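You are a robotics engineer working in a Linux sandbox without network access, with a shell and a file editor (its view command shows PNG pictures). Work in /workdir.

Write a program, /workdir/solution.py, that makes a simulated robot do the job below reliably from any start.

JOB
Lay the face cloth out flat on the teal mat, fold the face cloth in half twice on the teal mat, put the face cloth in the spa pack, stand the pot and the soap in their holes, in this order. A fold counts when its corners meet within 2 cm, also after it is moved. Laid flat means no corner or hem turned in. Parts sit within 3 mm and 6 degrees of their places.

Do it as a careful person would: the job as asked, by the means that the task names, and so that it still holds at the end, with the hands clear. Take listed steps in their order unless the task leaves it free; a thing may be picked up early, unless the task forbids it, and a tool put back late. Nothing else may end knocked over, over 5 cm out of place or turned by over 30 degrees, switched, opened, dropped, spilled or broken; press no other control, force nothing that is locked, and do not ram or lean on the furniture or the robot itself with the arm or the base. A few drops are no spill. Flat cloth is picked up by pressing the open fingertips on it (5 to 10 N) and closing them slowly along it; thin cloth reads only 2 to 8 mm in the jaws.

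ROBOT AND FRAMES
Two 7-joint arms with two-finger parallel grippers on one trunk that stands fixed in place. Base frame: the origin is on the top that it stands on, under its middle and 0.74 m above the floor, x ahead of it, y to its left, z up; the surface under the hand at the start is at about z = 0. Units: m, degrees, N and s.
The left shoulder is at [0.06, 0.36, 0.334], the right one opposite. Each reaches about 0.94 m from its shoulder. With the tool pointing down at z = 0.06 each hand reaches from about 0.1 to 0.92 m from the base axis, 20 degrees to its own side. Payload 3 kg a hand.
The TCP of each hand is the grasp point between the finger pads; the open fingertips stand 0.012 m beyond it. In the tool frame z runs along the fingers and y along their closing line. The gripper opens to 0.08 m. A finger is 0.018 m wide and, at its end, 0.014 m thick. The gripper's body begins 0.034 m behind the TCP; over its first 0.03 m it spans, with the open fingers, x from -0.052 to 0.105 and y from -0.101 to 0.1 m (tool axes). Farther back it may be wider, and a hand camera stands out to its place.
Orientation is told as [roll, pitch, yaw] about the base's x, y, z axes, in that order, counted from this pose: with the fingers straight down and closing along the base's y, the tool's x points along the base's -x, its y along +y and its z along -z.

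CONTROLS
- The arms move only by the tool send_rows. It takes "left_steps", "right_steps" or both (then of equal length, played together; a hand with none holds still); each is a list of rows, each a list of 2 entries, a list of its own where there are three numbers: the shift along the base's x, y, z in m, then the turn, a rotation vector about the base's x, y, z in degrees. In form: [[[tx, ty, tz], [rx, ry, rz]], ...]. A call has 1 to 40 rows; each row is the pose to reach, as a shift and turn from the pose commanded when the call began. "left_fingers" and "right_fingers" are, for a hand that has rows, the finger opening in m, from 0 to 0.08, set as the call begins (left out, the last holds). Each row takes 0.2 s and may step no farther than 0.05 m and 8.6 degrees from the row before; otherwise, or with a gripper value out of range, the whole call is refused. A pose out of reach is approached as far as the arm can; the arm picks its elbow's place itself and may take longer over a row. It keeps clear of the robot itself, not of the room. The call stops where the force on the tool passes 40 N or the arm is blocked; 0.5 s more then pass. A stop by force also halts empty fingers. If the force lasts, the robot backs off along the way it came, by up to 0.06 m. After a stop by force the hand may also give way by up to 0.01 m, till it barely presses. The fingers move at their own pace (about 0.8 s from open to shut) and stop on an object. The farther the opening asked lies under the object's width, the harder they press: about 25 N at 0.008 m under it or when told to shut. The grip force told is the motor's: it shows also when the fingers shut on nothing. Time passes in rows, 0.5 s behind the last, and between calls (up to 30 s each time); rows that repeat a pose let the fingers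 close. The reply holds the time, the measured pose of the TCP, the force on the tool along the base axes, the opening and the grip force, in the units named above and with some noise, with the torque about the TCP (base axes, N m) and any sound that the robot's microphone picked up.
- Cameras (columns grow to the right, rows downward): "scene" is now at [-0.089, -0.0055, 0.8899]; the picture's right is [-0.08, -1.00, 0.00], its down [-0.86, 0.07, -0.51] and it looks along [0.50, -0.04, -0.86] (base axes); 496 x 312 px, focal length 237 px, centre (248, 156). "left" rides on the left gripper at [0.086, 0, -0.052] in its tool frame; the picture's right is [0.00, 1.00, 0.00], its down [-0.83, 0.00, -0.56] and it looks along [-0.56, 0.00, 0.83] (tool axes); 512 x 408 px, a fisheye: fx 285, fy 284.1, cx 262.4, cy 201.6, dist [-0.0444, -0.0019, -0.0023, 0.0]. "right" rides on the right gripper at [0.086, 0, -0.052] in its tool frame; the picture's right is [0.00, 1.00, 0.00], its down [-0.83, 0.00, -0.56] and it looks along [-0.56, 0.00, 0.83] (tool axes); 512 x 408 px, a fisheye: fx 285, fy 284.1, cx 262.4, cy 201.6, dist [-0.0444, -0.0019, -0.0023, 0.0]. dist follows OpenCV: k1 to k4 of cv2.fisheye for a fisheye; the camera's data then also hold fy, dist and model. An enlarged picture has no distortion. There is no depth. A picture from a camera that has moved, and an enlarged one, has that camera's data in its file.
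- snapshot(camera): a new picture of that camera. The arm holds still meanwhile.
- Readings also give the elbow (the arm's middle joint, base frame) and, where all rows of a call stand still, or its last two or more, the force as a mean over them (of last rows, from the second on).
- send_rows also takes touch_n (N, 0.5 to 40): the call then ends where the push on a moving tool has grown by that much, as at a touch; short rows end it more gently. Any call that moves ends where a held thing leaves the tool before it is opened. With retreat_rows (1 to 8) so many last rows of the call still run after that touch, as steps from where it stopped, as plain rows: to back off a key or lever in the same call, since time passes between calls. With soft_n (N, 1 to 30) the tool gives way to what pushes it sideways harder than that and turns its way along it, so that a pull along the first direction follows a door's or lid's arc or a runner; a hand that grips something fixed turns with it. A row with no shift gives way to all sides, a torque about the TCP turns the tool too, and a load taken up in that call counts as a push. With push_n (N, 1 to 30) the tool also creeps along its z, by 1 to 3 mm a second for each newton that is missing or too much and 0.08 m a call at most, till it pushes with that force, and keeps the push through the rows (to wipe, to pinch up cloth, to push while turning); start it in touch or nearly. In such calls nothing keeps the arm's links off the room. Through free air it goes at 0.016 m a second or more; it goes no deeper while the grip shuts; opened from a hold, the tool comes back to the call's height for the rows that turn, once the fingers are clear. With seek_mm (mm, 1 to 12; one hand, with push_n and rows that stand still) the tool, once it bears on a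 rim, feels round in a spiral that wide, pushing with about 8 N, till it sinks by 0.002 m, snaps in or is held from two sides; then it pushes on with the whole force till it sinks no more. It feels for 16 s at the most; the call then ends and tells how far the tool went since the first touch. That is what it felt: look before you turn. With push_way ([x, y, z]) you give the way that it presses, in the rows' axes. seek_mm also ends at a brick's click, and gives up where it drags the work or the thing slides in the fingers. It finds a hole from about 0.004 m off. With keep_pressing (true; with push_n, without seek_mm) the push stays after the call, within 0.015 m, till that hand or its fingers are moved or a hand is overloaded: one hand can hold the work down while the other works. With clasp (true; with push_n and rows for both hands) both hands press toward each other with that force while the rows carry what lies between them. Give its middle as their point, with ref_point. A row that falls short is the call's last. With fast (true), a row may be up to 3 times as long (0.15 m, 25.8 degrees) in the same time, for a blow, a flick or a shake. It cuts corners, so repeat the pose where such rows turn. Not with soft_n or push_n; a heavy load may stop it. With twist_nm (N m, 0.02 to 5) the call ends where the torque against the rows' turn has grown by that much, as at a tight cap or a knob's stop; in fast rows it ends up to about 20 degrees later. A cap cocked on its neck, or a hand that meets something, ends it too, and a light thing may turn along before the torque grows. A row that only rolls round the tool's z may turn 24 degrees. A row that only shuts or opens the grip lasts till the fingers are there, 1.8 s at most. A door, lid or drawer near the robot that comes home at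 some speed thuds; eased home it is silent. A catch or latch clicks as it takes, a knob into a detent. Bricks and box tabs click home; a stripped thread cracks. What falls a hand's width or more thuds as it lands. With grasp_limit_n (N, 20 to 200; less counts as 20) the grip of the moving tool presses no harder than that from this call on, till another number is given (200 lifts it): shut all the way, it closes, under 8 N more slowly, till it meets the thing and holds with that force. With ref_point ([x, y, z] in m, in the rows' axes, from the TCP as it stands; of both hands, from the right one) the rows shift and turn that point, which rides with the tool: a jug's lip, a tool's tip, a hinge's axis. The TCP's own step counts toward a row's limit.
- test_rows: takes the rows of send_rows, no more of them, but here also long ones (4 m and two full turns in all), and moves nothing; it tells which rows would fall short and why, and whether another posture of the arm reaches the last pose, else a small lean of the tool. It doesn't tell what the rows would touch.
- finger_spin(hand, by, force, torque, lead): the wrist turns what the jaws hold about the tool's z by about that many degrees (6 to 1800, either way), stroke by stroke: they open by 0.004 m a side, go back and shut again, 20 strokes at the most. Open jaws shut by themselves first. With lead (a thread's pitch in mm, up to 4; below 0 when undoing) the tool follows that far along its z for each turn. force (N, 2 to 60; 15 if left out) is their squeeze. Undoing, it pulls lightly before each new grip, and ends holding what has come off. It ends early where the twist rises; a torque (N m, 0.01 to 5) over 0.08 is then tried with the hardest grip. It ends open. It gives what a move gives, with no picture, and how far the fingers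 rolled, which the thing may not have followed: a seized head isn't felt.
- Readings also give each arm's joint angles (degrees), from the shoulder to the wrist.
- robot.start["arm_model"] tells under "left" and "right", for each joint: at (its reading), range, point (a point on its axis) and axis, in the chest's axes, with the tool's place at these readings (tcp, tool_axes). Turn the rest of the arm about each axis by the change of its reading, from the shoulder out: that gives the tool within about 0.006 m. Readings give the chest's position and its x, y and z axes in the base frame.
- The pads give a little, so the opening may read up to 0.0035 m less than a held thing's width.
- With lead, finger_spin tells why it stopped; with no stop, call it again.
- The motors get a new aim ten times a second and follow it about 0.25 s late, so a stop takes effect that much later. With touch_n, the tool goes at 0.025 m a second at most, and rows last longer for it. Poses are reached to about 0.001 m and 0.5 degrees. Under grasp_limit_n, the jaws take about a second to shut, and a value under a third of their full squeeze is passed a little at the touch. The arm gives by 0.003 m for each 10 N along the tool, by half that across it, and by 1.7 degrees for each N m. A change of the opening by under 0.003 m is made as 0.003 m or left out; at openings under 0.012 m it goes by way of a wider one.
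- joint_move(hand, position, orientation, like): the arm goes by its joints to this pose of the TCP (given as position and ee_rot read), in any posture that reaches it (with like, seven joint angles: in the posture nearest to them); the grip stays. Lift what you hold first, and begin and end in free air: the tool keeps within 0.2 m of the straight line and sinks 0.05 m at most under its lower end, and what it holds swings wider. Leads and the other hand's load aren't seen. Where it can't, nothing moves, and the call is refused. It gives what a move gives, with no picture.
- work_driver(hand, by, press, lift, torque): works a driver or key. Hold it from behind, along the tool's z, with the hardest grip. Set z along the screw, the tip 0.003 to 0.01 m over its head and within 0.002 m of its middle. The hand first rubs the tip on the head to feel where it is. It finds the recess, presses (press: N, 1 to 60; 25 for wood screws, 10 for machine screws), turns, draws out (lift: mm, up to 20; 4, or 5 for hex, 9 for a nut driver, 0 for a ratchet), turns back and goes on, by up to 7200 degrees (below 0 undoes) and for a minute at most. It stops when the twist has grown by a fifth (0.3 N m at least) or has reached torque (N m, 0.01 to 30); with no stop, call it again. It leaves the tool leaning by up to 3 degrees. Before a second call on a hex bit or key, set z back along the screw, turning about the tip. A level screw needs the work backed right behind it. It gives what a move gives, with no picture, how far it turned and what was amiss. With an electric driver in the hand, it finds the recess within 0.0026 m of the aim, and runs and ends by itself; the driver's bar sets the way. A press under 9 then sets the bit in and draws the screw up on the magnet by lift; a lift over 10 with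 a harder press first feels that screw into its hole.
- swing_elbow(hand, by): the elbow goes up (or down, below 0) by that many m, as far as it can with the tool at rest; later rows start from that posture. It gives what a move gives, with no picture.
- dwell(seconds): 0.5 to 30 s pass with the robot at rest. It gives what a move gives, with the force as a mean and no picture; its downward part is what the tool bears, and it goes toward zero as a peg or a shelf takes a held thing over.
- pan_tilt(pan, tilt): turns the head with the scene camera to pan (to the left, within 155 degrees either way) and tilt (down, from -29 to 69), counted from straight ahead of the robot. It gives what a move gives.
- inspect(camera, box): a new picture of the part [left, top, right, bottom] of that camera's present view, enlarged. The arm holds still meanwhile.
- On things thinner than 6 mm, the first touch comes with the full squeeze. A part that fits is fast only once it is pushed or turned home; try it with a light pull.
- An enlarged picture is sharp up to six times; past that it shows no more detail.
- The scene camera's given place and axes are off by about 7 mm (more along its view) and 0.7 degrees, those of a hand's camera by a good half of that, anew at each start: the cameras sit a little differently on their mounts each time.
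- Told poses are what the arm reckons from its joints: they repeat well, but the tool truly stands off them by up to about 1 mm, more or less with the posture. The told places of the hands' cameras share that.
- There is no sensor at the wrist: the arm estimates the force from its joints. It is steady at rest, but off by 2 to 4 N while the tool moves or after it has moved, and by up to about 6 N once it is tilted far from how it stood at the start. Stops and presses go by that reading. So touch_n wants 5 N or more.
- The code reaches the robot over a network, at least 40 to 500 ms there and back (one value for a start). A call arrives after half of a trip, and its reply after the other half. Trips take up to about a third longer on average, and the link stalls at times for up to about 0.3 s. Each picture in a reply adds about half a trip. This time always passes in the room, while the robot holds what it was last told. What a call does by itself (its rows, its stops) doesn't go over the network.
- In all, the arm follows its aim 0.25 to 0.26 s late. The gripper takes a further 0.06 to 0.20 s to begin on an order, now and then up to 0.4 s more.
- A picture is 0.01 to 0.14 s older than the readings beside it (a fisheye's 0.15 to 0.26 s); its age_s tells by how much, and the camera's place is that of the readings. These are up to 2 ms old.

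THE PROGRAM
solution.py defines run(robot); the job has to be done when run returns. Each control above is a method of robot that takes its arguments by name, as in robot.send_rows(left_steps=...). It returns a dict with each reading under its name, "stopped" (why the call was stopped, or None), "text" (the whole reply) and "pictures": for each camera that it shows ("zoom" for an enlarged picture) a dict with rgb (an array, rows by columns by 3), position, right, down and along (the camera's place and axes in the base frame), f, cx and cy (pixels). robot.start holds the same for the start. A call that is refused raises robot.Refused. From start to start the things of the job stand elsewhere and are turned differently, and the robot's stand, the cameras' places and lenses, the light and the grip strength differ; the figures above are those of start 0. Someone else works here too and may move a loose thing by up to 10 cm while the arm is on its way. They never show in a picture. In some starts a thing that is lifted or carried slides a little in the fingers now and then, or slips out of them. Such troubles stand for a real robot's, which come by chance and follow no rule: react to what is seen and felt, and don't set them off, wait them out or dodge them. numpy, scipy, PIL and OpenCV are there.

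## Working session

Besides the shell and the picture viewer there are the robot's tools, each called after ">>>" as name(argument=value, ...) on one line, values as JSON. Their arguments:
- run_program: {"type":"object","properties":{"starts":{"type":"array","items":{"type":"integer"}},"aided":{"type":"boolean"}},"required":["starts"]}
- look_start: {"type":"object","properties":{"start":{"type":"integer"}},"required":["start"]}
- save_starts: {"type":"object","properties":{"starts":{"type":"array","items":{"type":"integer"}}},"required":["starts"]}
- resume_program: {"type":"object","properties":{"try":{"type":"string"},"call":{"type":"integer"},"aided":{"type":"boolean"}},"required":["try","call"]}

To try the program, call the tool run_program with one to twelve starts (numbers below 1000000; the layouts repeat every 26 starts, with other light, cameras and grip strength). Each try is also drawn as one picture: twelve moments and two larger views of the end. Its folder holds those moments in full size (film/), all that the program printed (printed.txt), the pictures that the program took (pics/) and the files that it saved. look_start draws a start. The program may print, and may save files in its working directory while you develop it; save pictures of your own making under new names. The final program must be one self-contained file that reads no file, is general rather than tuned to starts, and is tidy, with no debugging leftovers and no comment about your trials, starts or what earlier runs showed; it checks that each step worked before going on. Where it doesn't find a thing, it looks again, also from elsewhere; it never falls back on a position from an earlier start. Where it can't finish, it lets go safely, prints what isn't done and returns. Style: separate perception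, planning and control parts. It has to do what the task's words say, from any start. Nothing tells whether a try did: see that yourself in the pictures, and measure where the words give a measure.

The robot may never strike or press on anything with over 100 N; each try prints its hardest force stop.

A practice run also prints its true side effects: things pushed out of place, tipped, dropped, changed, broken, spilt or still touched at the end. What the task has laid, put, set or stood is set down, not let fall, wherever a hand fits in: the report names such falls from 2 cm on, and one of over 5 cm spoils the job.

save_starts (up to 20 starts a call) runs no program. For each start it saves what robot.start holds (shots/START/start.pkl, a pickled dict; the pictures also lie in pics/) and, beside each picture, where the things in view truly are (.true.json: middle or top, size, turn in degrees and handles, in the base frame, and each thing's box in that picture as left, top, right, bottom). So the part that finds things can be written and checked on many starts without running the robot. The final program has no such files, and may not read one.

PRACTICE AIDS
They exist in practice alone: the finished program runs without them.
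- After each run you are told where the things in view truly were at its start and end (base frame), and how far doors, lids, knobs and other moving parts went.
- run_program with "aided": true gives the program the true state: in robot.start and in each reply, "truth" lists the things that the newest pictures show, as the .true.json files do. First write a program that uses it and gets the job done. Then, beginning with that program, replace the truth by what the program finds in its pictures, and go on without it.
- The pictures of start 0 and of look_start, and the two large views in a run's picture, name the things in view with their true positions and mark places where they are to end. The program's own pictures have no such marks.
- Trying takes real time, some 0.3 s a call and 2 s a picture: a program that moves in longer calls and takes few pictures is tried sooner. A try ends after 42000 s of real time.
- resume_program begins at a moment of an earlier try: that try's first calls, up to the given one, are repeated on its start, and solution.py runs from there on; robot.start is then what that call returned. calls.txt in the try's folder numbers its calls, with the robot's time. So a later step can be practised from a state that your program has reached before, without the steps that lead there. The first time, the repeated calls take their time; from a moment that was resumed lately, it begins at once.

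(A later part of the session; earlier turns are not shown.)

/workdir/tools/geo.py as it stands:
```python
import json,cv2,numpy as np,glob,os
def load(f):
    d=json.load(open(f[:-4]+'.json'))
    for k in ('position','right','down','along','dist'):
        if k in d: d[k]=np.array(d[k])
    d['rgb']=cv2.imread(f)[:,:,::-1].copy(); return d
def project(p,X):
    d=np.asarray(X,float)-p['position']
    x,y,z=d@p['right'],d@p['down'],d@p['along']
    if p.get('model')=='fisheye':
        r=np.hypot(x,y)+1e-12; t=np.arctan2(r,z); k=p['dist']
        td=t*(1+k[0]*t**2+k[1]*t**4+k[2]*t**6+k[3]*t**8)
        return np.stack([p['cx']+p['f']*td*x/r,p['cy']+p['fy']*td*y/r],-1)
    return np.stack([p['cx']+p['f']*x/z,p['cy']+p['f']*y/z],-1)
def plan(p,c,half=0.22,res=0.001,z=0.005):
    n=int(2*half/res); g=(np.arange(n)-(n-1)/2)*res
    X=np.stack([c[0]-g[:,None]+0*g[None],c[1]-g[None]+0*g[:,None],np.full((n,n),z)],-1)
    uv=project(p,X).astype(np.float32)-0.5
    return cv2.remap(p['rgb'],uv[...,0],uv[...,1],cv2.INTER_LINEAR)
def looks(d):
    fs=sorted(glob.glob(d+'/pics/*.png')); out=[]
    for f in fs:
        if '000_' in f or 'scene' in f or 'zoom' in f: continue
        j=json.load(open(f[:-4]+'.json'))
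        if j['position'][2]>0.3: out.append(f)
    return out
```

```bash
cd /workdir; cat src/parts/z_dev.py src/x26.py; cat tools/off.py tools/build.sh
```

```text
# ---- development wrapper (not part of the program) ----
import os, pickle, time, traceback
DEV = dict(n=0, rec=[], tag='', truth={}, log=open('log.txt', 'w'), arms=None, start=int(os.getcwd().split('start')[-1]))
def say(*a):
    t = DEV['arms'].state['t'] if DEV['arms'] else 0
    DEV['log'].write(f"{DEV['n']:4d} {t:6.1f} " + ' '.join(str(x) for x in a) + '\n'); DEV['log'].flush()
def mm(v): return np.round(np.asarray(v, float) * 1000).astype(int).tolist()
def true(name, key='centre'): return next((t for t in DEV['truth'] if t['name'] == name and key in t), None)
def cloth_truth():
    t = true('face cloth')
    if not t: return ''
    c = np.array(t['own_corners']); xy = c[:, :2]
    far = max(length(a - b) for a in xy for b in xy)
    if t['lies_open'] > 0.65: d = 'sides %s mid %s' % (mm([length(xy[i] - xy[i - 1]) for i in range(4)]), mm(xy.mean(0)))
    elif far > 0.1: d = 'c0-c3 %s c1-c2 %s' % (mm(c[0] - c[3]), mm(c[1] - c[2]))
    else: d = 'x %s y %s z %s SPREAD %d' % (mm(xy[:, 0] - xy[:, 0].mean()), mm(xy[:, 1] - xy[:, 1].mean()), mm(c[:, 2]), round(far * 1000))
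    return 'TRUE open %.2f top %d %s' % (t['lies_open'], t['top_z'] * 1000, d)
_call = Arms.call
def call(self, control, **kw):
    DEV['arms'] = self; DEV['n'] += 1
    r = _call(self, control, **kw)
    if r.get('pictures'):
        DEV['truth'] = r.get('truth') or []
        cam = kw.get('camera')
        DEV['rec'].append(dict(n=DEV['n'], t=self.state['t'], control=control, camera=cam, tag=DEV['tag'], truth=DEV['truth'], width=self.width('left'),
                               pose=self.pose(cam) if cam in HANDS else None))
    for l in r['text'].split('\n'):
        if l and not l.startswith(('t:', 'left_', 'right_', 'left j', 'right j', 'chest', 'head', 'truth', 'stops so far', 'every row')) and 'changed by as much' not in l and control not in ('snapshot', 'inspect'):
            say('   TXT', control, l[:170])
    return r
Arms.call = call
_init = Setback.__init__
def _sinit(self, *a): _init(self, *a); say('SETBACK', *a)
Setback.__init__ = _sinit
def dump():
    pickle.dump(dict(rec=DEV['rec'], notes=DEV.get('notes', []), cams={k: (c.cast, c.mount) for k, c in DEV['arms'].cameras.items()}), open('rec.pkl', 'wb'))
def wrap(cls, name, after=None, tag=False):
    f = getattr(cls, name)
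    def g(self, *a, **k):
        if tag: DEV['tag'] = name; say('>>', name)
        r = f(self, *a, **k)
        if after:
            try: after(self, r, *a, **k)
            except Setback: raise
            except Exception: say('DEVERR', traceback.format_exc())
        return r
    setattr(cls, name, g)
def fr(f): return '%s %.1f z%.1f' % (np.round(f.centre * 1000, 1).tolist(), f.yaw, f.z * 1000)
def tr(name):
    t = true(name); return 'TRUE %s %s tilt %s foot %s' % (mm(t['centre'][:2]), t['yaw'], t['tilt'], t['foot_top_z'][0]) if t else ''
FULL = {'pot': 'night cream pot', 'soap': 'boxed soap'}
def zoom(view, cam, point, half):
    px = view.project(raised(point + box_corners((2 * half, 2 * half)), 0.012)); lo, hi = px.min(0), px.max(0)
    box = [int(max(lo[0], 0)), int(max(lo[1], 0)), int(min(hi[0], 511)), int(min(hi[1], 407))]
    if box[2] - box[0] > 20 and box[3] - box[1] > 20: DEV['arms'].call('inspect', camera=cam, box=box)
def stack_text(s):
    return 'size %s area %.3f ledge x+ %s y- %s y+ %s' % (mm(s.outline.size), s.outline.area / 0.09, mm(s.ledge(0, 1, np.linspace(-.06, -.02, 9))), mm(s.ledge(1, -1, np.linspace(0.02, .06, 9))), mm(s.ledge(1, 1, np.linspace(0.02, .06, 9))))
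def after_cloth(self, r, *a):
    o = r[0]
    say('cloth area %.3f' % (o.area / 0.09), 'corners', [(mm(c.point), round(c.angle)) for c in o.corners], 'flat' if flat_corners(o) is not None else '', cloth_truth()); dump()
def after_stack(self, s, near, yaw, layers):
    say('stack', layers, stack_text(s), cloth_truth()); zoom(s.views[0], 'left', s.frame.centre, 0.10); dump()
def after_fold1(self, s, *a):
    say('RES fold1', stack_text(s), 'w', mm([s.extent(0, 1, l) + s.extent(0, -1, l) for l in (0.12, -0.12)]), cloth_truth())
    for v, cam, side in zip(s.views, HANDS, (1, -1)): zoom(v, cam, s.frame.world((0, side * 0.10)), 0.09)
def after_pinch(self, r, grip, *a, **k):
    say('pinch', *['%s %s w%.1f g%.0f' % (h[0], mm(self.pose(h)[:3]), self.width(h) * 1000, self.state[h + '_grip_force']) for h in grip])
wrap(Lookout, 'survey', lambda s, r: say('mat', fr(s.mat), true('teal mat', 'top')), True)
wrap(Lookout, 'pack', lambda s, r: say('pack', fr(r), tr('spa pack')))
wrap(Lookout, 'hole', lambda s, r, p, part: say('hole', fr(r), 'same' if r is p else '', tr('spa pack')))
wrap(Lookout, 'tray', lambda s, r: say('tray', fr(r[0]), bool(r[1]), tr('face cloth tray')))
wrap(Lookout, 'part', lambda s, r, p: say(p.name, fr(r), tr(FULL[p.name])))
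wrap(Lookout, 'held', lambda s, r, h, p: say('held', None if r is None else np.round(r * 1000, 1), 'tcp', np.round(s.arms.pose(h)[:4] * [1000, 1000, 1000, 1], 1).tolist(), tr(FULL[p.name])))
wrap(Lookout, 'cloth', after_cloth); wrap(Lookout, 'stack', after_stack); wrap(Arms, 'pinch', after_pinch)
wrap(Arms, 'feel_down', lambda s, r, hands, floor: DEV['tag'] in ('insert', 'is_seated', 'pick') and say('felt', r, round(s.pose(hands[0])[2] * 1000, 1), 'torque', s.state[hands[0] + '_torque']))
wrap(Arms, 'gather', lambda s, r, hands, p: say('gather', *['%s %s w%.1f g%.0f' % (h[0], mm(s.pose(h)[:3]), s.width(h) * 1000, s.state[h + '_grip_force']) for h in hands]))
wrap(Arms, 'carry', lambda s, r, path, *a: say('carried', *['%s w%.1f g%.0f' % (h[0], s.width(h) * 1000, s.state[h + '_grip_force']) for h in path[0]]))
for _n in ('lay_from_tray', 'lay_again', 'draw_out', 'drape', 'restore_tray'): wrap(ClothWork, _n, None, True)
wrap(ClothWork, 'stretch', lambda s, r, w: say('stretched', mm(r)))
wrap(ClothWork, 'flatten', lambda s, r, *a, **k: say('RES flat', cloth_truth()))
wrap(ClothWork, 'fold_once', None, True); wrap(ClothWork, 'see_strip', after_fold1)
wrap(ClothWork, 'fold_twice', lambda s, r, *a: say('RES fold2', stack_text(r), cloth_truth()), True)
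wrap(ClothWork, 'stow', lambda s, r, *a: say('RES stow', stack_text(r), 'off', mm(r.frame.centre - s.pack.world(BAY)), cloth_truth()), True)
wrap(PartWork, 'set_on_mat', None, True); wrap(PartWork, 'rub_in', lambda s, r: say('rubbed')); wrap(Arms, 'unwind', None, True); wrap(PartWork, 'pick', None, True); wrap(PartWork, 'insert', None, True)
def after_seated(s, r):
    t, p = true(FULL[s.part.name]), true('spa pack')
    say('RES seated', s.part.name, r, tr(FULL[s.part.name]), t and p and np.round((Frame(np.array(p['centre'][:2]), p['yaw']).local(t['centre'][:2]) - s.part.hole) * 1000, 1)); dump()
wrap(PartWork, 'is_seated', after_seated, True)
_run = run
def run(robot):
    t0 = time.time()
    try: _run(robot)
    except Exception: say('ERROR', traceback.format_exc()); raise
    finally:
        say('END real %d s' % (time.time() - t0))
        if DEV['arms']: dump()


# ---- experiment 26 ----
ClothWork.LAYS = 7
class Lab:
    def __init__(s, cw): s.cw, s.A, s.LO, s.film = cw, cw.arms, cw.lookout, False
    def corners(s):
        t = true('face cloth')
        if not t: raise Setback('no truth')
        return np.array(t['own_corners'])
    def glance(s, tag, cam='left'):
        DEV['tag'] = tag; s.A.call('snapshot', camera=cam)
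    def watch(s, tag):
        if s.film: s.glance(tag, 'right')
    def log_strip(s, tag):
        c = s.corners(); br, tr, tl, bl = c[s.order]; s.c = c
        s.ay = direction(((bl + tl) - (br + tr))[:2]); s.ax = -left_of(s.ay); s.M = np.array([s.ax, s.ay])
        s.eL, s.eR = s.M @ (bl - tl)[:2], s.M @ (br - tr)[:2]
        say('STR %-8s order %s top %2d left %s right %s yaw %.0f len %s' % (tag, ''.join(map(str, s.order)), true('face cloth')['top_z'] * 1000, mm(s.eL), mm(s.eR), heading(s.ax), mm([length(bl - br), length(tl - tr)])))
    def see_strip(s, tag):
        DEV['tag'] = tag; s.strip = s.cw.see_strip(); s.log_strip(tag)
        if max(length(s.eL), length(s.eR)) > 0.05 or s.strip.outline.size[0] < 0.28: raise Setback('strip spoilt')
    def log_square(s, tag):
        c = s.corners(); q = c[s.stack]; s.q = q.copy(); at = q[1, :2].copy(); d = (q[:, :2] - at) @ s.M.T
        s.spread = max(length(a - b) for a in d for b in d)
        say('LAY %-8s top %2d at %s x %s u %s z %s S %d' % (tag, true('face cloth')['top_z'] * 1000, mm(at), mm(d[:, 0]), mm(d[:, 1] * s.side), mm(q[:, 2]), round(s.spread * 1000)))
    def see_square(s, tag, near, yaw=None):
        DEV['tag'] = tag; yaw = heading(s.ax) if yaw is None else yaw
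        s.A.visit('left', overhead(near - unit(yaw) * 0.01, 0.19, yaw, 20)); view = s.A.look('left')
        s.sq = Stack.seen([view], near, yaw, 4)
        if s.sq is None: raise Setback('no stack')
        zoom(view, 'left', s.sq.frame.centre, 0.10); s.log_square(tag); dump()
    def grab(s, grip, opening, push):
        A = s.A; hands = list(grip)
        A.travel(at_height(grip, 0.06), opening); A.gather(hands, push)
        return A.where(hands)
    def release(s, hands, opening, push=6):
        s.A.stay(hands, 2, push_n=push); s.A.stay(hands, 2, opening, push_n=push)
        say('released', *[mm(s.A.pose(h)[:3]) for h in hands]); s.A.rise(hands, 0.03)
    def trim(s, L, opening, push, lift, gain):
        A = s.A; br, tr, tl, bl = s.c[s.order][:, :2]; yaw = heading(s.ay)
        spots = [t - s.ax * (opening / 2 + 0.012 + max(0, -e[0])) - s.ay * side * (0.028 + max(0, -side * e[1])) for t, e, side in ((tl, s.eL, 1), (tr, s.eR, -1))]
        grip = {'left': pose(spots[0], 0, yaw - 180), 'right': pose(spots[1], 0, yaw)}
        at = s.grab(grip, opening, push); w = [A.width(h) for h in HANDS]
        dy = (s.eL[1] + s.eR[1]) / 2 - L
        shift = {h: gain * np.array([e[0], dy]) @ s.M for h, e in zip(HANDS, (s.eL, s.eR))}
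        say('VAR trim L', mm(L), 'open', mm(opening), 'push', push, 'lift', mm(lift), 'gain', gain, 'w', np.round(np.array(w) * 1000, 1), 'shift', [mm(v) for v in shift.values()])
        if min(w) > 0.0025 and max(w) < 0.0075:
            slack = lift ** 2 / 0.25
            way = lambda k, dz, back: {h: at[h] + (*(shift[h] * k - s.ax * back), dz, 0, 0, 0) for h in HANDS}
            A.move([way(0, lift, slack), way(1, lift, slack), way(1, 0.003, 0)], 0.012)
        s.release(HANDS, opening); s.see_strip('trim')
    def turn_over(s, opening, over, short):
        A, c = s.A, s.c[s.order][:, :2]; br, tr, tl, bl = s.order; sign = 1 if s.eL[1] + s.eR[1] >= 0 else -1
        s.stack, s.side = ([br, tr, tl, bl] if sign > 0 else [bl, tl, tr, br]), -sign
        q = s.c[s.stack][:, :2]; out = s.ay * sign; hand = 'left'
        tip = q[2:].mean(0); tip = tip + out * max((p - tip) @ out for p in q[2:]); inset = over + opening / 2
        start = tip - s.ax * 0.055 - out * inset
        far = q[:2].mean(0); far = far - out * max((far - p) @ out for p in q[:2])
        end = far - s.ax * 0.055 + out * (inset + opening / 2 + short)
        say('VAR turn_over sign', sign, 'open', mm(opening), 'over', mm(over), 'short', mm(short))
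        A.park(['right']); yaw = heading(s.ax)
        s.grab({hand: pose(start, 0, yaw)}, opening, 10)
        if A.width(hand) < 0.0075: s.release([hand], opening); raise Setback('one layer')
        arc = ((0.03, 0.04), (0.25, 0.09), (0.5, 0.11), (0.75, 0.095), (0.95, 0.06), (1, 0.045))
        A.move(solo(hand, *[pose(start + (end - start) * k, z, yaw) for k, z in arc]), 0.02)
        A.stay([hand], 1, 0.07); s.see_square('turned', far - s.ax * 0.07 + out * 0.075)
    def post(s):
        if s.film: s.A.travel({'right': pose(s.cw.site + (0.02, 0) - unit(135) * 0.25, 0.11, 135, -45)}, 0.08)
        else: s.A.park(['right'])
    def lay_under(s, at, mark, hang, opening, back):
        """The hand holds the top pair, whose mean corner belongs at `mark` from the hand."""
        A = s.A; out = Y * s.side; mid = s.cw.site + X * 0.01; yaw = 0.0
        mark = Frame(np.zeros(2), yaw - at[3]).world(mark)
        P = lambda u, z: pose(mid + out * u, z, yaw)
        A.carry(solo('left', pose(at[:2], 0.06, at[3]), pose((at[:2] + mid) / 2, 0.17, at[3]), P(0.11, hang + 0.035)), 0.03); s.watch('hung')
        A.move(solo('left', P(0.09, hang + 0.015), P(0.04, hang - 0.015)), 0.025); s.watch('touch')
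        A.move(solo('left', P(-0.085, hang - 0.135)), 0.025); s.watch('laid')
        s.M = np.eye(2); s.ax, s.ay = X, Y
        s.glance('laid'); s.log_square('laid'); goal = s.q[:2, :2].mean(0) - mark
        A.move(solo('left', pose(goal - out * 0.06, 0.075, yaw), pose(goal - out * 0.02, 0.052, yaw)), 0.015); s.watch('over')
        s.glance('over'); s.log_square('over'); goal = s.q[:2, :2].mean(0) - mark
        A.move(solo('left', pose(goal + out * back, 0.04, yaw), pose(goal, 0.029, yaw)), 0.01); s.watch('down')
        A.stay(['left'], 2, push_n=7); s.glance('pressed'); s.log_square('pressed'); s.watch('pressed')
        s.release(['left'], opening, 7); s.watch('open')
        s.see_square('under', s.q[:2, :2].mean(0) - out * 0.075 - X * 0.07)
    def fold_under(s, opening, tail, lane, back):
        A = s.A; br, tr, tl, bl = s.order; sign = 1 if s.eL[1] + s.eR[1] >= 0 else -1
        s.stack, s.side = ([tr, br, bl, tl] if sign > 0 else [tl, bl, br, tr]), sign
        tip = s.c[s.stack][2:, :2].mean(0); inset = opening / 2 + tail
        say('VAR fold_under sign', sign, 'open', mm(opening), 'tail', mm(tail), 'lane', mm(lane), 'back', mm(back))
        s.post(); at = s.grab({'left': pose(tip - s.ax * lane - s.ay * sign * inset, 0, heading(s.ax))}, opening, 11)['left']; s.watch('shut')
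        if A.width('left') < 0.0075: s.release(['left'], opening); raise Setback('one layer')
        s.lay_under(at, tip - at[:2], 0.30 - inset - opening / 2 + 0.012, opening, back)
    def hang_fold(s, lane, bias):
        A = s.A; br, tr, tl, bl = s.order
        s.stack, s.side = [bl, tl, tr, br][::1], 1
        s.stack = [tl, bl, br, tr]; s.side = -1
        mid = s.c[:, :2].mean(0) - s.ax * lane + s.ay * bias; yaw = heading(s.ax)
        say('VAR hang_fold lane', mm(lane), 'bias', mm(bias))
        s.post(); at = s.grab({'left': pose(mid, 0, yaw)}, 0.07, 11)['left']; s.watch('shut')
        if A.width('left') < 0.0075: s.release(['left'], 0.07); raise Setback('one layer')
        crease = s.cw.site + (0.015, 0.07); P = lambda a, z: pose(crease - Y * a, z, 0)
        A.carry(solo('left', pose(mid, 0.10, yaw), pose(mid, 0.165, yaw), P(0.18, 0.17)), 0.03); s.watch('hung')
        A.move(solo('left', P(0.15, 0.135), P(0.03, 0.048), P(0, 0.034)), 0.025); s.watch('laid')
        A.stay(['left'], 1, 0.07); s.watch('open'); s.M = np.eye(2); s.ax, s.ay = X, Y
        s.see_square('hung', crease - Y * 0.075)
    def top_pair(s, openings, push, lane=0.05, tail=0.016):
        A = s.A; out = s.ay * s.side
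        for opening in openings:
            tip = s.q[3, :2]; inset = opening / 2 + tail
            at = s.grab({'left': pose(tip - s.ax * lane - out * inset, 0, heading(s.ax))}, opening, push)['left']; w = A.width('left')
            A.rise(['left'], 0.025); s.glance('raised'); z = s.corners()[s.stack][:, 2]
            say('VAR top_pair open', mm(opening), 'push', push, 'w %.1f then %.1f' % (w * 1000, A.width('left') * 1000), 'z', mm(z))
            if 0.0068 < A.width('left') < 0.0115: return at, opening, inset
            A.move(solo('left', at + (0, 0, 0.003, 0, 0, 0)), 0.012); s.release(['left'], opening); s.glance('put back'); s.log_square('put back')
        return None, None, None
    def nudge(s, openings, push):
        A = s.A; q = s.q[:, :2].copy(); at, opening, _ = s.top_pair(openings, push)
        if at is not None:
            shift = q[:2].mean(0) - q[2:].mean(0); say('VAR nudge shift', mm(s.M @ shift * (1, s.side)))
            A.move(solo('left', at + (*shift, 0.025, 0, 0, 0), at + (*shift, 0.003, 0, 0, 0)), 0.008); s.release(['left'], opening)
        s.see_square('nudged', s.sq.frame.centre)
    def tent(s, at, opening, push, goal=None, turn=0):
        A, f = s.A, s.sq.frame; local = np.array([at[0], at[1] * s.side])
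        p = s.grab({'left': pose(f.world(local), 0, f.yaw + turn)}, opening, push)['left']
        say('VAR tent at', mm(at), 'open', mm(opening), 'push', push, 'turn', turn, 'w %.1f' % (A.width('left') * 1000))
        g = goal or Frame(s.cw.site + (0.01, 0), 0); xy = g.world(local)
        if A.width('left') > 0.0135:
            A.carry(solo('left', pose(p[:2], 0.14, p[3]), pose(xy, 0.14, g.yaw + turn), pose(xy, 0.09, g.yaw + turn)), 0.03)
            A.move(solo('left', pose(xy, p[2] + g.z + 0.003, g.yaw + turn)), 0.012)
            R = Frame(np.zeros(2), g.yaw - f.yaw); s.ax, s.ay = R.world(s.ax), R.world(s.ay); s.M = np.array([s.ax, s.ay])
        else: g = f
        s.release(['left'], opening, 7); s.see_square('tent', g.centre, g.yaw)
    def unfold(s, push):
        A = s.A; at, opening, inset = s.top_pair((0.05, 0.042, 0.058), push, 0.065)
        if at is None: raise Setback('top pair not caught')
        hang = 0.30 - inset - opening / 2 + 0.012; out = Y * s.side; mid = s.cw.site + X * 0.015
        P = lambda u, z: pose(mid + out * u, z, 0); end = 0.15 - inset
        A.carry(solo('left', pose(at[:2] - out * 0.03, 0.12, at[3]), P(-0.02, hang + 0.04), P(-0.17, hang + 0.035)), 0.03)
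        A.move(solo('left', P(-0.15, hang + 0.01), P(-0.10, hang - 0.015), P(end - 0.03, 0.055), P(end, 0.023)), 0.025)
        s.release(['left'], opening, 7)
        a, b, c, d = s.stack
        s.order = [a, b, c, d][::1]
        s.order = [b, a, d, c] if s.side > 0 else [c, d, a, b]
        s.see_strip('unfolded')
def x_carry_out(self):
    n, lab, A = DEV['start'] % 26, Lab(self), self.arms; n = min(n, 11) if n > 10 else n
    have, turn = False, -1
    while A.state['t'] < 520 and turn < 5:
        turn += 1; k = n + turn * 5
        try:
            if not have:
                if A.state['t'] > 440: break
                flat = self.flatten(self.lookout.cloth(self.site)[0] if turn else None)
                c = lab.corners(); d = c[:, :2] - c[:, :2].mean(0); f = lambda a, b: int(np.argmax(d @ (a, b)))
                lab.order = [f(-1, -1), f(1, -1), f(1, 1), f(-1, 1)]
                lab.strip = self.fold_once(*flat); lab.log_strip('hang')
            have = False
            for i in range((1, 2, 1, 0)[k % 4]):
                sign = 1 if lab.eL[1] + lab.eR[1] >= 0 else -1
                lab.trim(0.010 * sign, (0.026, 0.032, 0.038)[(k + i) % 3], (6, 8)[k // 3 % 2], (0.03, 0.05)[k // 2 % 2], (1.0, 1.3)[i])
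            lab.film = turn == 0 and n in (1, 2, 3, 5, 6, 9)
            kind = 'uutuhtuutuuh'[(n + turn * 2) % 12]
            if kind == 'u': lab.fold_under((0.06, 0.07)[k % 2], (0.014, 0.028)[k // 2 % 2], (0.055, 0.07)[k // 4 % 2], (0, 0.006)[k // 3 % 2])
            elif kind == 't': lab.turn_over(0.052, 0.004, (0.02, 0.026)[k % 2])
            else: lab.hang_fold((0.04, 0.07)[k % 2], -0.008)
            lab.film = False
            if 0.014 < lab.spread < 0.05: lab.nudge(((0.05, 0.042), (0.044, 0.054))[k % 2], (7, 10)[k // 2 % 2])
            if lab.spread < 0.05:
                lab.tent(((0, 0), (0.01, 0.012), (0.015, 0), (0, -0.01))[k % 4], (0.08, 0.072)[k // 4 % 2], 12)
            if lab.spread < 0.07 and A.state['t'] < 490: lab.unfold((7, 10)[k % 2]); have = True
        except Setback:
            self.set_down()
ClothWork.carry_out = x_carry_out
PartWork.carry_out = lambda self: None
ClothWork.restore_tray = lambda self: None
"""Offline helpers: load the program's parts and saved pictures."""
import sys,glob,json,os,types,numpy as np,cv2
sys.path.insert(0,'/workdir/tools')
from geo import load
from mont import montage
from scipy.spatial.transform import Rotation as Rot
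M=types.ModuleType('M'); sys.modules['M']=M
exec(compile(''.join(open(f).read() for f in sorted(glob.glob('/workdir/src/parts/[a-y]_*.py'))),'main','exec'),M.__dict__)
CAM=np.array([[0,1,0],[-0.829,0,-0.559],[-0.559,0,0.829]]); DOWN=np.diag([-1.,1,-1])
def view(f,cams):
    p=load(f); kind=f[:-4].split('_')[-1]
    if kind in('scene','zoom'): return M.View(p,cams['scene'])
    T=np.array([p['right'],p['down'],p['along']]).T@CAM
    return M.View(p,cams[kind],Rot.from_matrix(T@DOWN))
def cams(): return {k:M.Camera() for k in('scene','left','right')}
def truth(s,n,k='centre'):
    return next((t for t in json.load(open(f'/workdir/shots/{s%26}/pics/000_scene.true.json'))['things'] if t['name']==n and k in t),None)
def plan(v,c,half,res,z):
    n=int(2*half/res); g=(np.arange(n)-(n-1)/2)*res
    X=np.stack([c[0]-g[:,None]+0*g[None],c[1]-g[None]+0*g[:,None],np.full((n,n),z)],-1)
    uv=v.project(X).astype(np.float32)-0.5
    im=cv2.remap(np.asarray(v.picture['rgb'],np.uint8),uv[...,0],uv[...,1],cv2.INTER_CUBIC)[:,:,::-1].copy()
    return im,(lambda p:(int(round((c[1]-p[1])/res+(n-1)/2)),int(round((c[0]-p[0])/res+(n-1)/2))))
import pickle
class Run:
    """A try made with the development wrapper."""
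    def __init__(s,d):
        s.d=d if d.startswith('/') else '/workdir/runs/'+d; s.start=int(s.d.split('start')[-1]); R=pickle.load(open(s.d+'/rec.pkl','rb')); s.rec=R['rec']; s.notes=R.get('notes')
        s.cams={k:M.Camera(c,m) for k,(c,m) in R['cams'].items()}; s.log=open(s.d+'/log.txt').read().split('\n')
        fs=sorted((f for f in glob.glob(s.d+'/pics/*.png') if not os.path.basename(f).startswith('000_')),key=lambda f:int(os.path.basename(f).split('_')[0]))
        if 'VAR 0' in s.log[0]: fs=fs[-len(s.rec):]
        for r,f in zip(s.rec,fs):
            assert f[:-4].split('_')[-1]==('zoom' if r['control']=='inspect' else r['camera']),(f,r['n'],r['camera'])
            r['file']=f
    def file(s,r): return r['file']
    def view(s,r): return M.View(load(s.file(r)),s.cams[r['camera']],None if r['pose'] is None else M.orientation(r['pose']))
    def at(s,n): return next(r for r in s.rec if r['n']==n)
    def lines(s,pat):
        import re; return [(int(l[:4]),l) for l in s.log if re.search(pat,l) and l[:4].strip().isdigit()]
def tru(r,name,key='centre'): return next((t for t in r['truth'] if t['name']==name and key in t),None)
def runs(*ns): return [Run(d) for n in ns for d in sorted(glob.glob('/workdir/runs/%03d_start*'%n),key=lambda d:int(d.split('start')[-1])) if os.path.exists(d+'/rec.pkl')]
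#!/bin/bash
# build.sh [extra files]: solution.py = parts a..y + extras
cd /workdir; cat src/parts/[a-y]_*.py "$@" > solution.py; python3 -m py_compile solution.py && wc -l solution.py
```

```bash
cd /workdir; cat tools/stacks.py; grep -h "LAY\|STR hang\|VAR turn" runs/026_start*/log.txt | cut -c1-150 | head -120
```

```text
"""stacks.py RUN PATTERN [cols]: plan views of the zooms at log lines matching the pattern, with true corners."""
import sys,re; sys.path.insert(0,'/workdir/tools')
from off import *
ims=[]
for R in runs(int(sys.argv[1])):
    for n,l in R.lines(sys.argv[2]):
        r=[r for r in R.rec if r['n']<=n and r['control']=='inspect'][-1]; t=tru(r,'face cloth')
        if not t: continue
        c=np.array(t['centre'][:2]); im,px=plan(R.view(r),c,0.105,0.0007,0.018)
        im=np.clip((im.astype(float)-40)*1.35,0,255).astype(np.uint8)
        for i,q in enumerate(t['own_corners']): cv2.circle(im,px(q),2,(0,255,255),-1); cv2.putText(im,'%d'%i,px(q),0,0.4,(0,255,255),1)
        m=re.search(r'SPREAD (\d+)',l); cv2.putText(im,'%d:%d %s'%(R.start,n,m.group(1) if m else ''),(3,14),0,0.5,(255,255,255),1); ims.append(im)
k=int(sys.argv[3]) if len(sys.argv)>3 else 6
ims+=[np.zeros_like(ims[0])]*(-len(ims)%k)
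cv2.imwrite('/workdir/view/m.png',np.vstack([np.hstack(ims[i:i+k]) for i in range(0,len(ims),k)]))
  87  165.3 STR hang     order 1230 top 18 left [-8, 7] right [-13, 4] yaw 0 len [303, 300]
 111  214.5 LAY laid     top 113 at [550, 6] x [46, 0, 11, 11] u [-37, 0, -167, -163] z [6, 3, 66, 73] S 167
 113  217.7 LAY over     top 63 at [550, 6] x [46, 0, 21, 22] u [-37, 0, -66, -54] z [7, 3, 13, 24] S 69
 116  221.3 LAY pressed  top 45 at [549, 7] x [47, 0, 24, 21] u [-37, 0, -71, -32] z [6, 3, 12, 11] S 75
 123  229.7 LAY under    top 44 at [548, -13] x [46, 0, 23, 21] u [-36, 0, -71, -33] z [6, 3, 9, 8] S 75
 195  369.6 STR hang     order 1032 top 23 left [-12, 6] right [-17, 8] yaw -0 len [299, 301]
 223  413.3 VAR turn_over sign 1 open 52 over 4 short 26
 234  436.9 LAY turned   top 53 at [583, -241] x [-14, 0, -5, -19] u [-8, 0, -44, -82] z [3, 10, 43, 29] S 84
 313  589.9 STR hang     order 3210 top 33 left [-9, 6] right [-9, 9] yaw -0 len [300, 303]
 338  639.5 LAY hung     top 38 at [559, -177] x [10, 0, -18, 4] u [-34, 0, -24, -22] z [3, 6, 13, 13] S 35
 349  656.7 LAY put back top 39 at [565, -175] x [5, 0, -19, 3] u [-31, 0, -25, -23] z [3, 5, 14, 12] S 31
 360  672.3 LAY put back top 39 at [569, -178] x [4, 0, -19, 4] u [-30, 0, -27, -24] z [3, 6, 14, 12] S 33
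 364  675.7 LAY nudged   top 39 at [569, -178] x [4, 0, -19, 4] u [-30, 0, -27, -24] z [3, 6, 14, 12] S 33
 377  697.3 LAY tent     top 36 at [585, -195] x [11, 0, -17, 4] u [-34, 0, -30, -27] z [3, 5, 14, 12] S 36
 167  344.4 STR hang     order 3012 top 18 left [-8, 0] right [-12, 2] yaw -1 len [300, 302]
 207  411.7 LAY laid     top 109 at [570, 50] x [-48, 0, 1, 1] u [-65, 0, -123, -110] z [3, 3, 49, 95] S 123
 210  414.8 LAY over     top 71 at [570, 50] x [-48, 0, -14, -20] u [-65, 0, -113, -76] z [3, 3, 22, 58] S 114
 214  419.4 LAY pressed  top 53 at [570, 50] x [-49, 0, -12, -23] u [-59, 0, -99, -52] z [2, 3, 17, 41] S 100
 224  433.2 LAY under    top 57 at [570, 50] x [-48, 0, -14, -16] u [-70, 0, -115, -62] z [3, 4, 11, 26] S 116
  95  174.8 STR hang     order 1230 top 19 left [-9, 4] right [-17, 4] yaw 1 len [301, 301]
 108  191.8 VAR turn_over sign 1 open 52 over 4 short 20
 119  213.4 LAY turned   top 42 at [581, -178] x [-16, 0, -11, -17] u [-2, 0, 13, -4] z [3, 3, 15, 21] S 18
 130  229.2 LAY put back top 39 at [581, -182] x [-16, 0, -10, -16] u [-2, 0, 9, -7] z [3, 3, 15, 21] S 17
 144  245.9 LAY nudged   top 39 at [591, -175] x [-14, 0, -8, -17] u [-3, 0, 10, -5] z [3, 3, 16, 21] S 18
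 157  265.0 LAY tent     top 39 at [584, -113] x [-30, 0, -9, -16] u [-8, 0, 11, -7] z [3, 3, 9, 19] S 31
 302  523.1 STR hang     order 0123 top 30 left [-9, -6] right [-18, -8] yaw -1 len [301, 299]
 314  546.5 LAY hung     top 38 at [568, -105] x [17, 0, 5, 25] u [-17, 0, 10, -8] z [7, 5, 12, 4] S 30
 328  563.5 LAY nudged   top 41 at [571, -100] x [18, 0, 13, 21] u [-15, 0, -34, -28] z [6, 8, 14, 12] S 36
 341  582.2 LAY tent     top 55 at [559, -59] x [20, 0, 12, 26] u [-12, 0, 30, 36] z [3, 2, 12, 12] S 48
 207  408.4 STR hang     order 3210 top 29 left [-14, 6] right [-12, 5] yaw 1 len [301, 300]
 220  425.5 VAR turn_over sign 1 open 52 over 4 short 20
 231  451.5 LAY turned   top 52 at [582, -130] x [-14, 0, -9, -25] u [-4, 0, 19, 11] z [3, 7, 12, 21] S 27
 242  466.1 LAY put back top 44 at [584, -136] x [-14, 0, -9, -24] u [-5, 0, 20, 9] z [3, 7, 9, 20] S 26
 256  483.0 LAY nudged   top 38 at [594, -107] x [-15, 0, -5, -18] u [-5, 0, 17, 15] z [3, 3, 6, 16] S 24
 269  501.4 LAY tent     top 41 at [587, -47] x [-15, 0, -8, -15] u [-3, 0, 20, 22] z [3, 4, 3, 12] S 26
  87  156.3 STR hang     order 1230 top 19 left [-12, 6] right [-12, 3] yaw 1 len [303, 300]
 112  201.7 LAY hung     top 36 at [575, -54] x [0, 0, -30, -10] u [-25, 0, -8, -4] z [3, 3, 10, 11] S 34
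 123  216.0 LAY put back top 33 at [578, -45] x [-2, 0, -31, -11] u [-20, 0, -3, 0] z [3, 3, 9, 10] S 34
 134  228.8 LAY put back top 33 at [582, -44] x [-3, 0, -32, -12] u [-22, 0, -3, 1] z [3, 3, 9, 10] S 35
 138  232.5 LAY nudged   top 33 at [582, -44] x [-3, 0, -32, -12] u [-22, 0, -3, 1] z [3, 3, 9, 10] S 35
 151  251.9 LAY tent     top 42 at [581, -43] x [-2, 0, -29, -11] u [-18, 0, 33, 32] z [3, 3, 16, 15] S 58
 162  270.9 LAY put back top 38 at [580, -70] x [1, 0, -27, -4] u [-22, 0, 1, 7] z [3, 5, 19, 22] S 37
 173  284.0 LAY put back top 35 at [581, -83] x [1, 0, -26, -7] u [-27, 0, -9, -2] z [3, 3, 12, 10] S 32
 184  297.6 LAY put back top 35 at [584, -81] x [-1, 0, -27, -7] u [-30, 0, -8, -3] z [3, 3, 10, 10] S 34
 281  473.3 STR hang     order 1230 top 18 left [-6, 4] right [-14, 5] yaw 1 len [300, 301]
 318  534.0 LAY laid     top 107 at [555, 83] x [33, 0, -3, 1] u [-17, 0, -131, -129] z [3, 3, 70, 77] S 131
 320  536.5 LAY over     top 67 at [555, 83] x [33, 0, 4, 8] u [-17, 0, -43, -42] z [3, 3, 30, 36] S 43
 323  539.4 LAY pressed  top 47 at [555, 82] x [34, 0, 5, 1] u [-17, 0, -36, -13] z [3, 3, 12, 23] S 38
 330  546.0 LAY under    top 51 at [556, 61] x [33, 0, 9, 5] u [-18, 0, -42, -8] z [3, 3, 11, 19] S 43
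 344  563.6 LAY nudged   top 44 at [561, 61] x [33, 0, 13, 20] u [-22, 0, -24, 13] z [3, 3, 8, 3] S 40
 357  583.3 LAY tent     top 53 at [558, 42] x [28, 0, 18, 26] u [-21, 0, -27, 7] z [5, 3, 30, 3] S 35
  93  153.3 STR hang     order 1230 top 28 left [-11, 4] right [-12, 1] yaw 0 len [302, 299]
 121  192.7 VAR turn_over sign 1 open 52 over 4 short 26
 132  214.3 LAY turned   top 53 at [578, -132] x [-14, 0, -7, -13] u [-2, 0, 3, -13] z [3, 3, 14, 21] S 18
 146  232.3 LAY nudged   top 45 at [578, -137] x [-14, 0, -8, -10] u [-4, 0, -2, -16] z [3, 3, 14, 21] S 19
 159  250.8 LAY tent     top 52 at [581, -63] x [-13, 0, -5, -4] u [-6, 0, -5, -21] z [3, 4, 12, 21] S 21
 170  264.4 LAY put back top 45 at [582, -74] x [-12, 0, -6, 1] u [-5, 0, -5, -26] z [3, 4, 15, 18] S 26
 181  277.3 LAY put back top 36 at [582, -89] x [-13, 0, -4, 6] u [-4, 0, -10, -31] z [3, 3, 14, 16] S 33
 192  290.2 LAY put back top 38 at [584, -89] x [-13, 0, -4, 4] u [-4, 0, -7, -27] z [3, 3, 14, 16] S 29
 272  432.9 STR hang     order 0321 top 19 left [-18, -6] right [-8, -9] yaw 1 len [302, 299]
 296  474.4 LAY laid     top 98 at [544, -102] x [43, 0, 16, 16] u [-25, 0, -156, -149] z [3, 6, 37, 51] S 157
 298  476.8 LAY over     top 62 at [544, -102] x [43, 0, 23, 16] u [-25, 0, -106, -55] z [3, 7, 9, 10] S 108
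 301  479.7 LAY pressed  top 51 at [546, -99] x [42, 0, 22, 18] u [-25, 0, -98, -56] z [3, 7, 13, 8] S 100
 308  486.0 LAY under    top 50 at [546, -78] x [42, 0, 22, 18] u [-25, 0, -100, -56] z [4, 6, 10, 8] S 102
  86  167.6 STR hang     order 1230 top 21 left [-20, 4] right [-13, 4] yaw 1 len [300, 300]
 114  217.2 LAY laid     top 93 at [567, 91] x [24, 0, 5, 16] u [-18, 0, -153, -148] z [6, 7, 27, 41] S 153
 117  220.5 LAY over     top 61 at [567, 92] x [24, 0, 12, 9] u [-18, 0, -116, -60] z [6, 7, 10, 10] S 117
 121  225.0 LAY pressed  top 51 at [566, 91] x [25, 0, 14, 10] u [-17, 0, -104, -59] z [6, 7, 12, 10] S 105
 131  238.3 LAY under    top 54 at [565, 70] x [25, 0, 15, 11] u [-17, 0, -108, -58] z [6, 7, 11, 9] S 109
 204  384.9 STR hang     order 1230 top 18 left [-7, 1] right [-14, -1] yaw -0 len [302, 300]
 204  384.9 VAR turn_over sign -1 open 52 over 4 short 26
 215  410.0 LAY turned   top 51 at [578, 121] x [-7, 0, -6, -19] u [2, 0, 7, -16] z [4, 11, 20, 28] S 26
 226  426.2 LAY put back top 39 at [572, 117] x [0, 0, 2, -12] u [12, 0, 3, -13] z [5, 9, 15, 24] S 28
 237  441.8 LAY put back top 39 at [574, 109] x [-1, 0, 5, -12] u [19, 0, 2, -6] z [5, 8, 14, 24] S 27
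 241  445.2 LAY nudged   top 39 at [574, 109] x [-1, 0, 5, -12] u [19, 0, 2, -6] z [5, 8, 14, 24] S 27
 254  467.0 LAY tent     top 41 at [561, 47] x [10, 0, 13, 3] u [-14, 0, 12, -4] z [3, 5, 10, 19] S 26
 265  483.2 LAY put back top 46 at [561, 47] x [13, 0, 16, 1] u [-1, 0, 7, -7] z [3, 9, 14, 28] S 21
 125  226.3 STR hang     order 0123 top 39 left [-13, -4] right [-14, -8] yaw -0 len [303, 299]
 134  247.9 LAY laid     top 94 at [564, -98] x [30, 0, 8, 11] u [-38, 0, -156, -144] z [7, 3, 28, 35] S 156
 136  250.3 LAY over     top 68 at [563, -99] x [31, 0, 14, 16] u [-39, 0, -124, -76] z [7, 3, 13, 11] S 125
 139  253.4 LAY pressed  top 57 at [563, -100] x [31, 0, 14, 18] u [-38, 0, -116, -79] z [6, 3, 13, 12] S 117
 146  260.4 LAY under    top 64 at [559, -75] x [32, 0, 17, 21] u [-36, 0, -115, -78] z [6, 3, 10, 10] S 116
 205  376.3 STR hang     order 2103 top 17 left [-15, -3] right [-10, 0] yaw 0 len [298, 301]
 229  419.9 LAY laid     top 117 at [568, -88] x [44, 0, -13, -4] u [-61, 0, -138, -126] z [3, 3, 63, 79] S 139
 231  422.5 LAY over     top 65 at [568, -88] x [44, 0, 1, 6] u [-61, 0, -73, -46] z [3, 3, 14, 26] S 75
 234  425.7 LAY pressed  top 51 at [568, -88] x [44, 0, 2, -1] u [-61, 0, -70, -24] z [3, 3, 14, 8] S 75
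 241  432.8 LAY under    top 53 at [568, -71] x [44, 0, 4, 8] u [-61, 0, -70, -18] z [3, 3, 15, 7] S 75
 298  536.6 STR hang     order 0123 top 30 left [1, -10] right [-14, -12] yaw 0 len [301, 299]
 336  601.8 LAY hung     top 41 at [581, -56] x [3, 0, -2, 14] u [-9, 0, 21, -14] z [4, 8, 11, 17] S 38
 350  619.4 LAY nudged   top 40 at [581, -55] x [3, 0, 5, 13] u [-8, 0, -12, -30] z [4, 9, 18, 22] S 33
 363  638.7 LAY tent     top 51 at [561, -90] x [10, 0, 9, 27] u [-61, 0, -10, -35] z [3, 3, 14, 32] S 62
  79  130.3 STR hang     order 1230 top 18 left [-9, 2] right [-15, 2] yaw 0 len [301, 301]
  92  145.7 VAR turn_over sign 1 open 52 over 4 short 20
 103  167.1 LAY turned   top 44 at [581, -130] x [-15, 0, -11, -15] u [0, 0, 13, -5] z [3, 5, 14, 21] S 18
 114  181.3 LAY put back top 42 at [581, -134] x [-15, 0, -11, -15] u [0, 0, 10, -8] z [3, 3, 15, 20] S 18
 128  197.3 LAY nudged   top 40 at [591, -127] x [-14, 0, -10, -17] u [-1, 0, 11, -5] z [3, 4, 15, 21] S 18
 141  216.0 LAY tent     top 36 at [584, -69] x [-12, 0, -9, -16] u [-1, 0, 12, -4] z [3, 6, 15, 21] S 17
 152  229.7 LAY put back top 36 at [587, -63] x [-9, 0, -10, -16] u [9, 0, 15, -4] z [3, 8, 13, 21] S 20
 163  242.5 LAY put back top 41 at [592, -53] x [-10, 0, -12, -18] u [18, 0, 17, 1] z [3, 6, 11, 21] S 21
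 174  255.8 LAY put back top 59 at [590, -44] x [-4, 0, -6, -15] u [34, 0, 10, 7] z [3, 16, 12, 33] S 35
 267  426.7 STR hang     order 0123 top 31 left [-9, -6] right [-13, -8] yaw -0 len [303, 301]
 302  478.1 LAY laid     top 109 at [571, -86] x [28, 0, 1, 7] u [-16, 0, -154, -136] z [5, 7, 56, 74] S 154
 304  480.5 LAY over     top 69 at [571, -87] x [28, 0, 7, 12] u [-17, 0, -56, -38] z [5, 7, 16, 36] S 56
 307  483.4 LAY pressed  top 47 at [571, -84] x [28, 0, 10, 7] u [-15, 0, -54, -11] z [4, 9, 14, 16] S 55
 314  489.9 LAY under    top 48 at [571, -56] x [29, 0, 11, 6] u [-16, 0, -54, -7] z [4, 5, 13, 9] S 55
 353  550.4 LAY laid     top 101 at [513, 102] x [56, 0, 45, 56] u [-48, 0, -175, -156] z [7, 3, 43, 29] S 181
 355  552.8 LAY over     top 74 at [514, 102] x [55, 0, 20, 31] u [-48, 0, -116, -109] z [7, 3, 18, 16] S 118
 358  555.6 LAY pressed  top 64 at [524, 106] x [50, 0, 8, 19] u [-53, 0, -111, -112] z [7, 3, 21, 19] S 114
 365  562.0 LAY under    top 54 at [529, 97] x [47, 0, 6, 15] u [-56, 0, -112, -114] z [7, 3, 21, 18] S 115
 103  189.9 STR hang     order 1230 top 17 left [-2, 2] right [-7, 2] yaw 0 len [302, 302]
  91  183.2 STR hang     order 1230 top 21 left [-10, 5] right [-14, 4] yaw 1 len [301, 300]
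 143  286.6 STR hang     order 1230 top 18 left [-8, 2] right [-14, -1] yaw 0 len [302, 299]
 152  310.1 LAY laid     top 95 at [570, 60] x [12, 0, 5, 3] u [-41, 0, -130, -108] z [3, 3, 32, 44] S 130
 154  312.6 LAY over     top 69 at [570, 60] x [12, 0, 6, 2] u [-41, 0, -116, -77] z [3, 3, 13, 14] S 116
 157  316.5 LAY pressed  top 56 at [572, 60] x [12, 0, 5, 1] u [-40, 0, -107, -67] z [3, 3, 14, 16] S 107
 164  324.5 LAY under    top 60 at [579, 59] x [21, 0, -1, -6] u [-23, 0, -132, -90] z [3, 3, 13, 13] S 132
 249  503.3 STR hang     order 3012 top 18 left [-11, 5] right [-12, 7] yaw 0 len [299, 301]
 263  527.7 VAR turn_over sign 1 open 52 over 4 short 20
  96  165.0 STR hang     order 1230 top 20 left [-7, 5] right [-14, 3] yaw 0 len [302, 300]
 108  188.3 LAY hung     top 38 at [579, -77] x [12, 0, -9, 5] u [-42, 0, -12, -11] z [4, 3, 12, 8] S 44
```

```bash
cd /workdir; ls src lab tools; ls runs | cut -d_ -f1 | uniq -c | tr '\n' ' '; echo; for f in src/*.py; do echo "== $f: $(head -c 200 $f | tr '\n' ' ')"; done | cut -c1-220
```

```text
lab:
sim.py
t0.py
t1.py

src:
common.py
first.py
lab.py
p1.py
p10.py
p11.py
p2.py
p3.py
p4.py
p5.py
p6.py
p7.py
p8.py
p9.py
parts
parts21
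probe_base.py
x21.py
x22.py
x26.py
xr.py

tools:
build.sh
dry.py
film.py
folds.py
geo.py
last.sh
lay.sh
looks.py
mont.py
off.py
oldset.py
plans.py
res.sh
stacks.py
      1 002       1 003       1 004       1 005       1 006       2 007       6 008       1 009       1 010       8 011      11 012      12 013      12 015      12 016      12 017      12 018      12 019       1 020      12 021      12 022       1 023       1 024       1 025      12 026 
== src/common.py: def flat(robot,r,st,zrel=0.075):     yc,c,t=first(robot,r,st,zrel); print('RES first',zrel,t['lies_open'],t['top_z'],sides(c))     for k in range(3):         if sides(c).min()>0.288 and t['top_z']<0.0
== src/first.py: SH={'left':np.array([0.06,0.36]),'right':np.array([0.06,-0.36])} def truth(r):     t=thing(r.last,'face cloth')     if t is None:         t=thing(r.r.snapshot(camera='scene'),'face cloth')     return 
== src/lab.py: ORDER = [1, 2, 3, 0]; FILM = False def layers(tag):     t = true('face cloth')     if not t: return say('LAY', tag, 'unseen')     q = np.array(t['own_corners'])[ORDER]; at = q[1, :2].copy(); q[:, :2] 
== src/p1.py: def run(robot):     r=R(robot)     print(robot.start['truth'])     cl=thing(robot.start,'face cloth'); pk=thing(robot.start,'spa pack')     b=[305,150,354,195]     o=robot.inspect(camera='scene',box=[
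== src/p10.py: STARTS=[2,28,80,106,5,31,57,83,12,38,11,63] #     w, over, lat, push F2=[(0.042,0.003,0.025,8),(0.05,0.003,0.025,12),(0.042,-0.002,0.025,12),(0.042,0.003,0.045,12),(0.05,0.003,0.045,8),(0.045,-0.002,0
== src/p11.py: def run(robot):     quiet()     import time,os; st=int(os.getcwd().split('start')[-1])     r=R(robot); S=robot.start     my=thing(S,'teal mat','top')['top'][1]; P=thing(S,'spa pack'); pot=thing(S,'nig
== src/p2.py: def run(robot):     quiet()     import time,os; T0=time.time(); st=int(os.getcwd().split('start')[-1])     r=R(robot)     tr=thing(robot.start,'face cloth tray')     ty=tr['yaw']; tc=np.array(tr['cent
== src/p3.py: def run(robot):     quiet()     import time,os; T0=time.time()     r=R(robot); r.show()     P1=np.array([0.567,-0.099]);P2=np.array([0.514,0.188])     e=(P2-P1)/np.linalg.norm(P2-P1); n=np.array([e[1]
== src/p4.py: def run(robot):     quiet()     import time,os; T0=time.time(); st=int(os.getcwd().split('start')[-1])     r=R(robot)     tr=thing(robot.start,'face cloth tray')     ty=tr['yaw']; tc=np.array(tr['cent
== src/p5.py: SH={'left':np.array([0.06,0.36]),'right':np.array([0.06,-0.36])} def truth(r):     t=thing(r.last,'face cloth')     if t is None:         t=thing(r.r.snapshot(camera='scene'),'face cloth')     return 
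== src/p6.py: VAR=[ # kind, over, w, end  ('A',0.012,0.03,'back'),('A',0.012,0.03,'high'),('A',0.005,0.03,'mid'),('A',0.005,0.04,'back'),  ('A',-0.003,0.035,'mid'),('A',-0.003,0.025,'mid'),('A',0.002,0.022,'high'),
== src/p7.py: STARTS=[2,28,54,80,5,31,57,83,12,38,11,37] def run(robot):     quiet()     import time,os; T0=time.time(); st=int(os.getcwd().split('start')[-1]); k=STARTS.index(st)     r=R(robot)     yc,c,t=flat(rob
== src/p8.py: STARTS=[2,28,80,106,5,31,57,109,12,38,11,37] F2=[(0,0.04,0),(0,0.04,1),(0,0.04,-1),(0.03,0.04,0),(0.03,0.05,1),(0.03,0.05,-1),(0.055,0.04,0),(0.055,0.05,0),(-0.03,0.04,0),(0,0.032,0),(0.015,0.045,0),(
== src/p9.py: STARTS=[2,28,80,106,5,31,57,83,12,38,11,63] #     w, over, lat, zrel F2=[(0.055,0.003,0.075,0.045),(0.055,0.012,0.075,0.055),(0.065,0.003,0.075,0.055),(0.055,0.003,0.05,0.045),(0.055,0.012,0.05,0.055)
== src/probe_base.py: import json, pickle import numpy as np from scipy.spatial.transform import Rotation as Rot DOWN = np.diag([-1.0, 1.0, -1.0]) def rot(yaw=0, pitch=0, roll=0):     return Rot.from_euler('xyz',[roll,pi
== src/x21.py: ClothWork.ROUNDS, ClothWork.LAYS, PartWork.TRIES = 2, 5, 3 
== src/x22.py:   # ---- experiment 22 ---- ClothWork.LAYS, PartWork.TRIES = 7, 4 def tilted(way, angle):     return {h: p + np.array([0, 0, 0, 0, 0, angle if h == 'left' else -angle]) for h, p in way.items()} def x_
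== src/x26.py:   # ---- experiment 26 ---- ClothWork.LAYS = 7 class Lab:     def __init__(s, cw): s.cw, s.A, s.LO, s.film = cw, cw.arms, cw.lookout, False     def corners(s):         t = true('face cloth')         i
== src/xr.py:   # ---- resumed experiments ---- import fcntl, re def pop():     with open('/workdir/queue.txt', 'r+') as f:         fcntl.flock(f, fcntl.LOCK_EX); lines = [l for l in f.read().split('\n') if l.strip
```

```bash
cd /workdir; python3 tools/stacks.py 26 'LAY (turned|tent)' 4; python3 -c "
import cv2; m=cv2.imread('/workdir/view/m.png'); print(m.shape)"
```

```text
(1500, 1200, 3)
```

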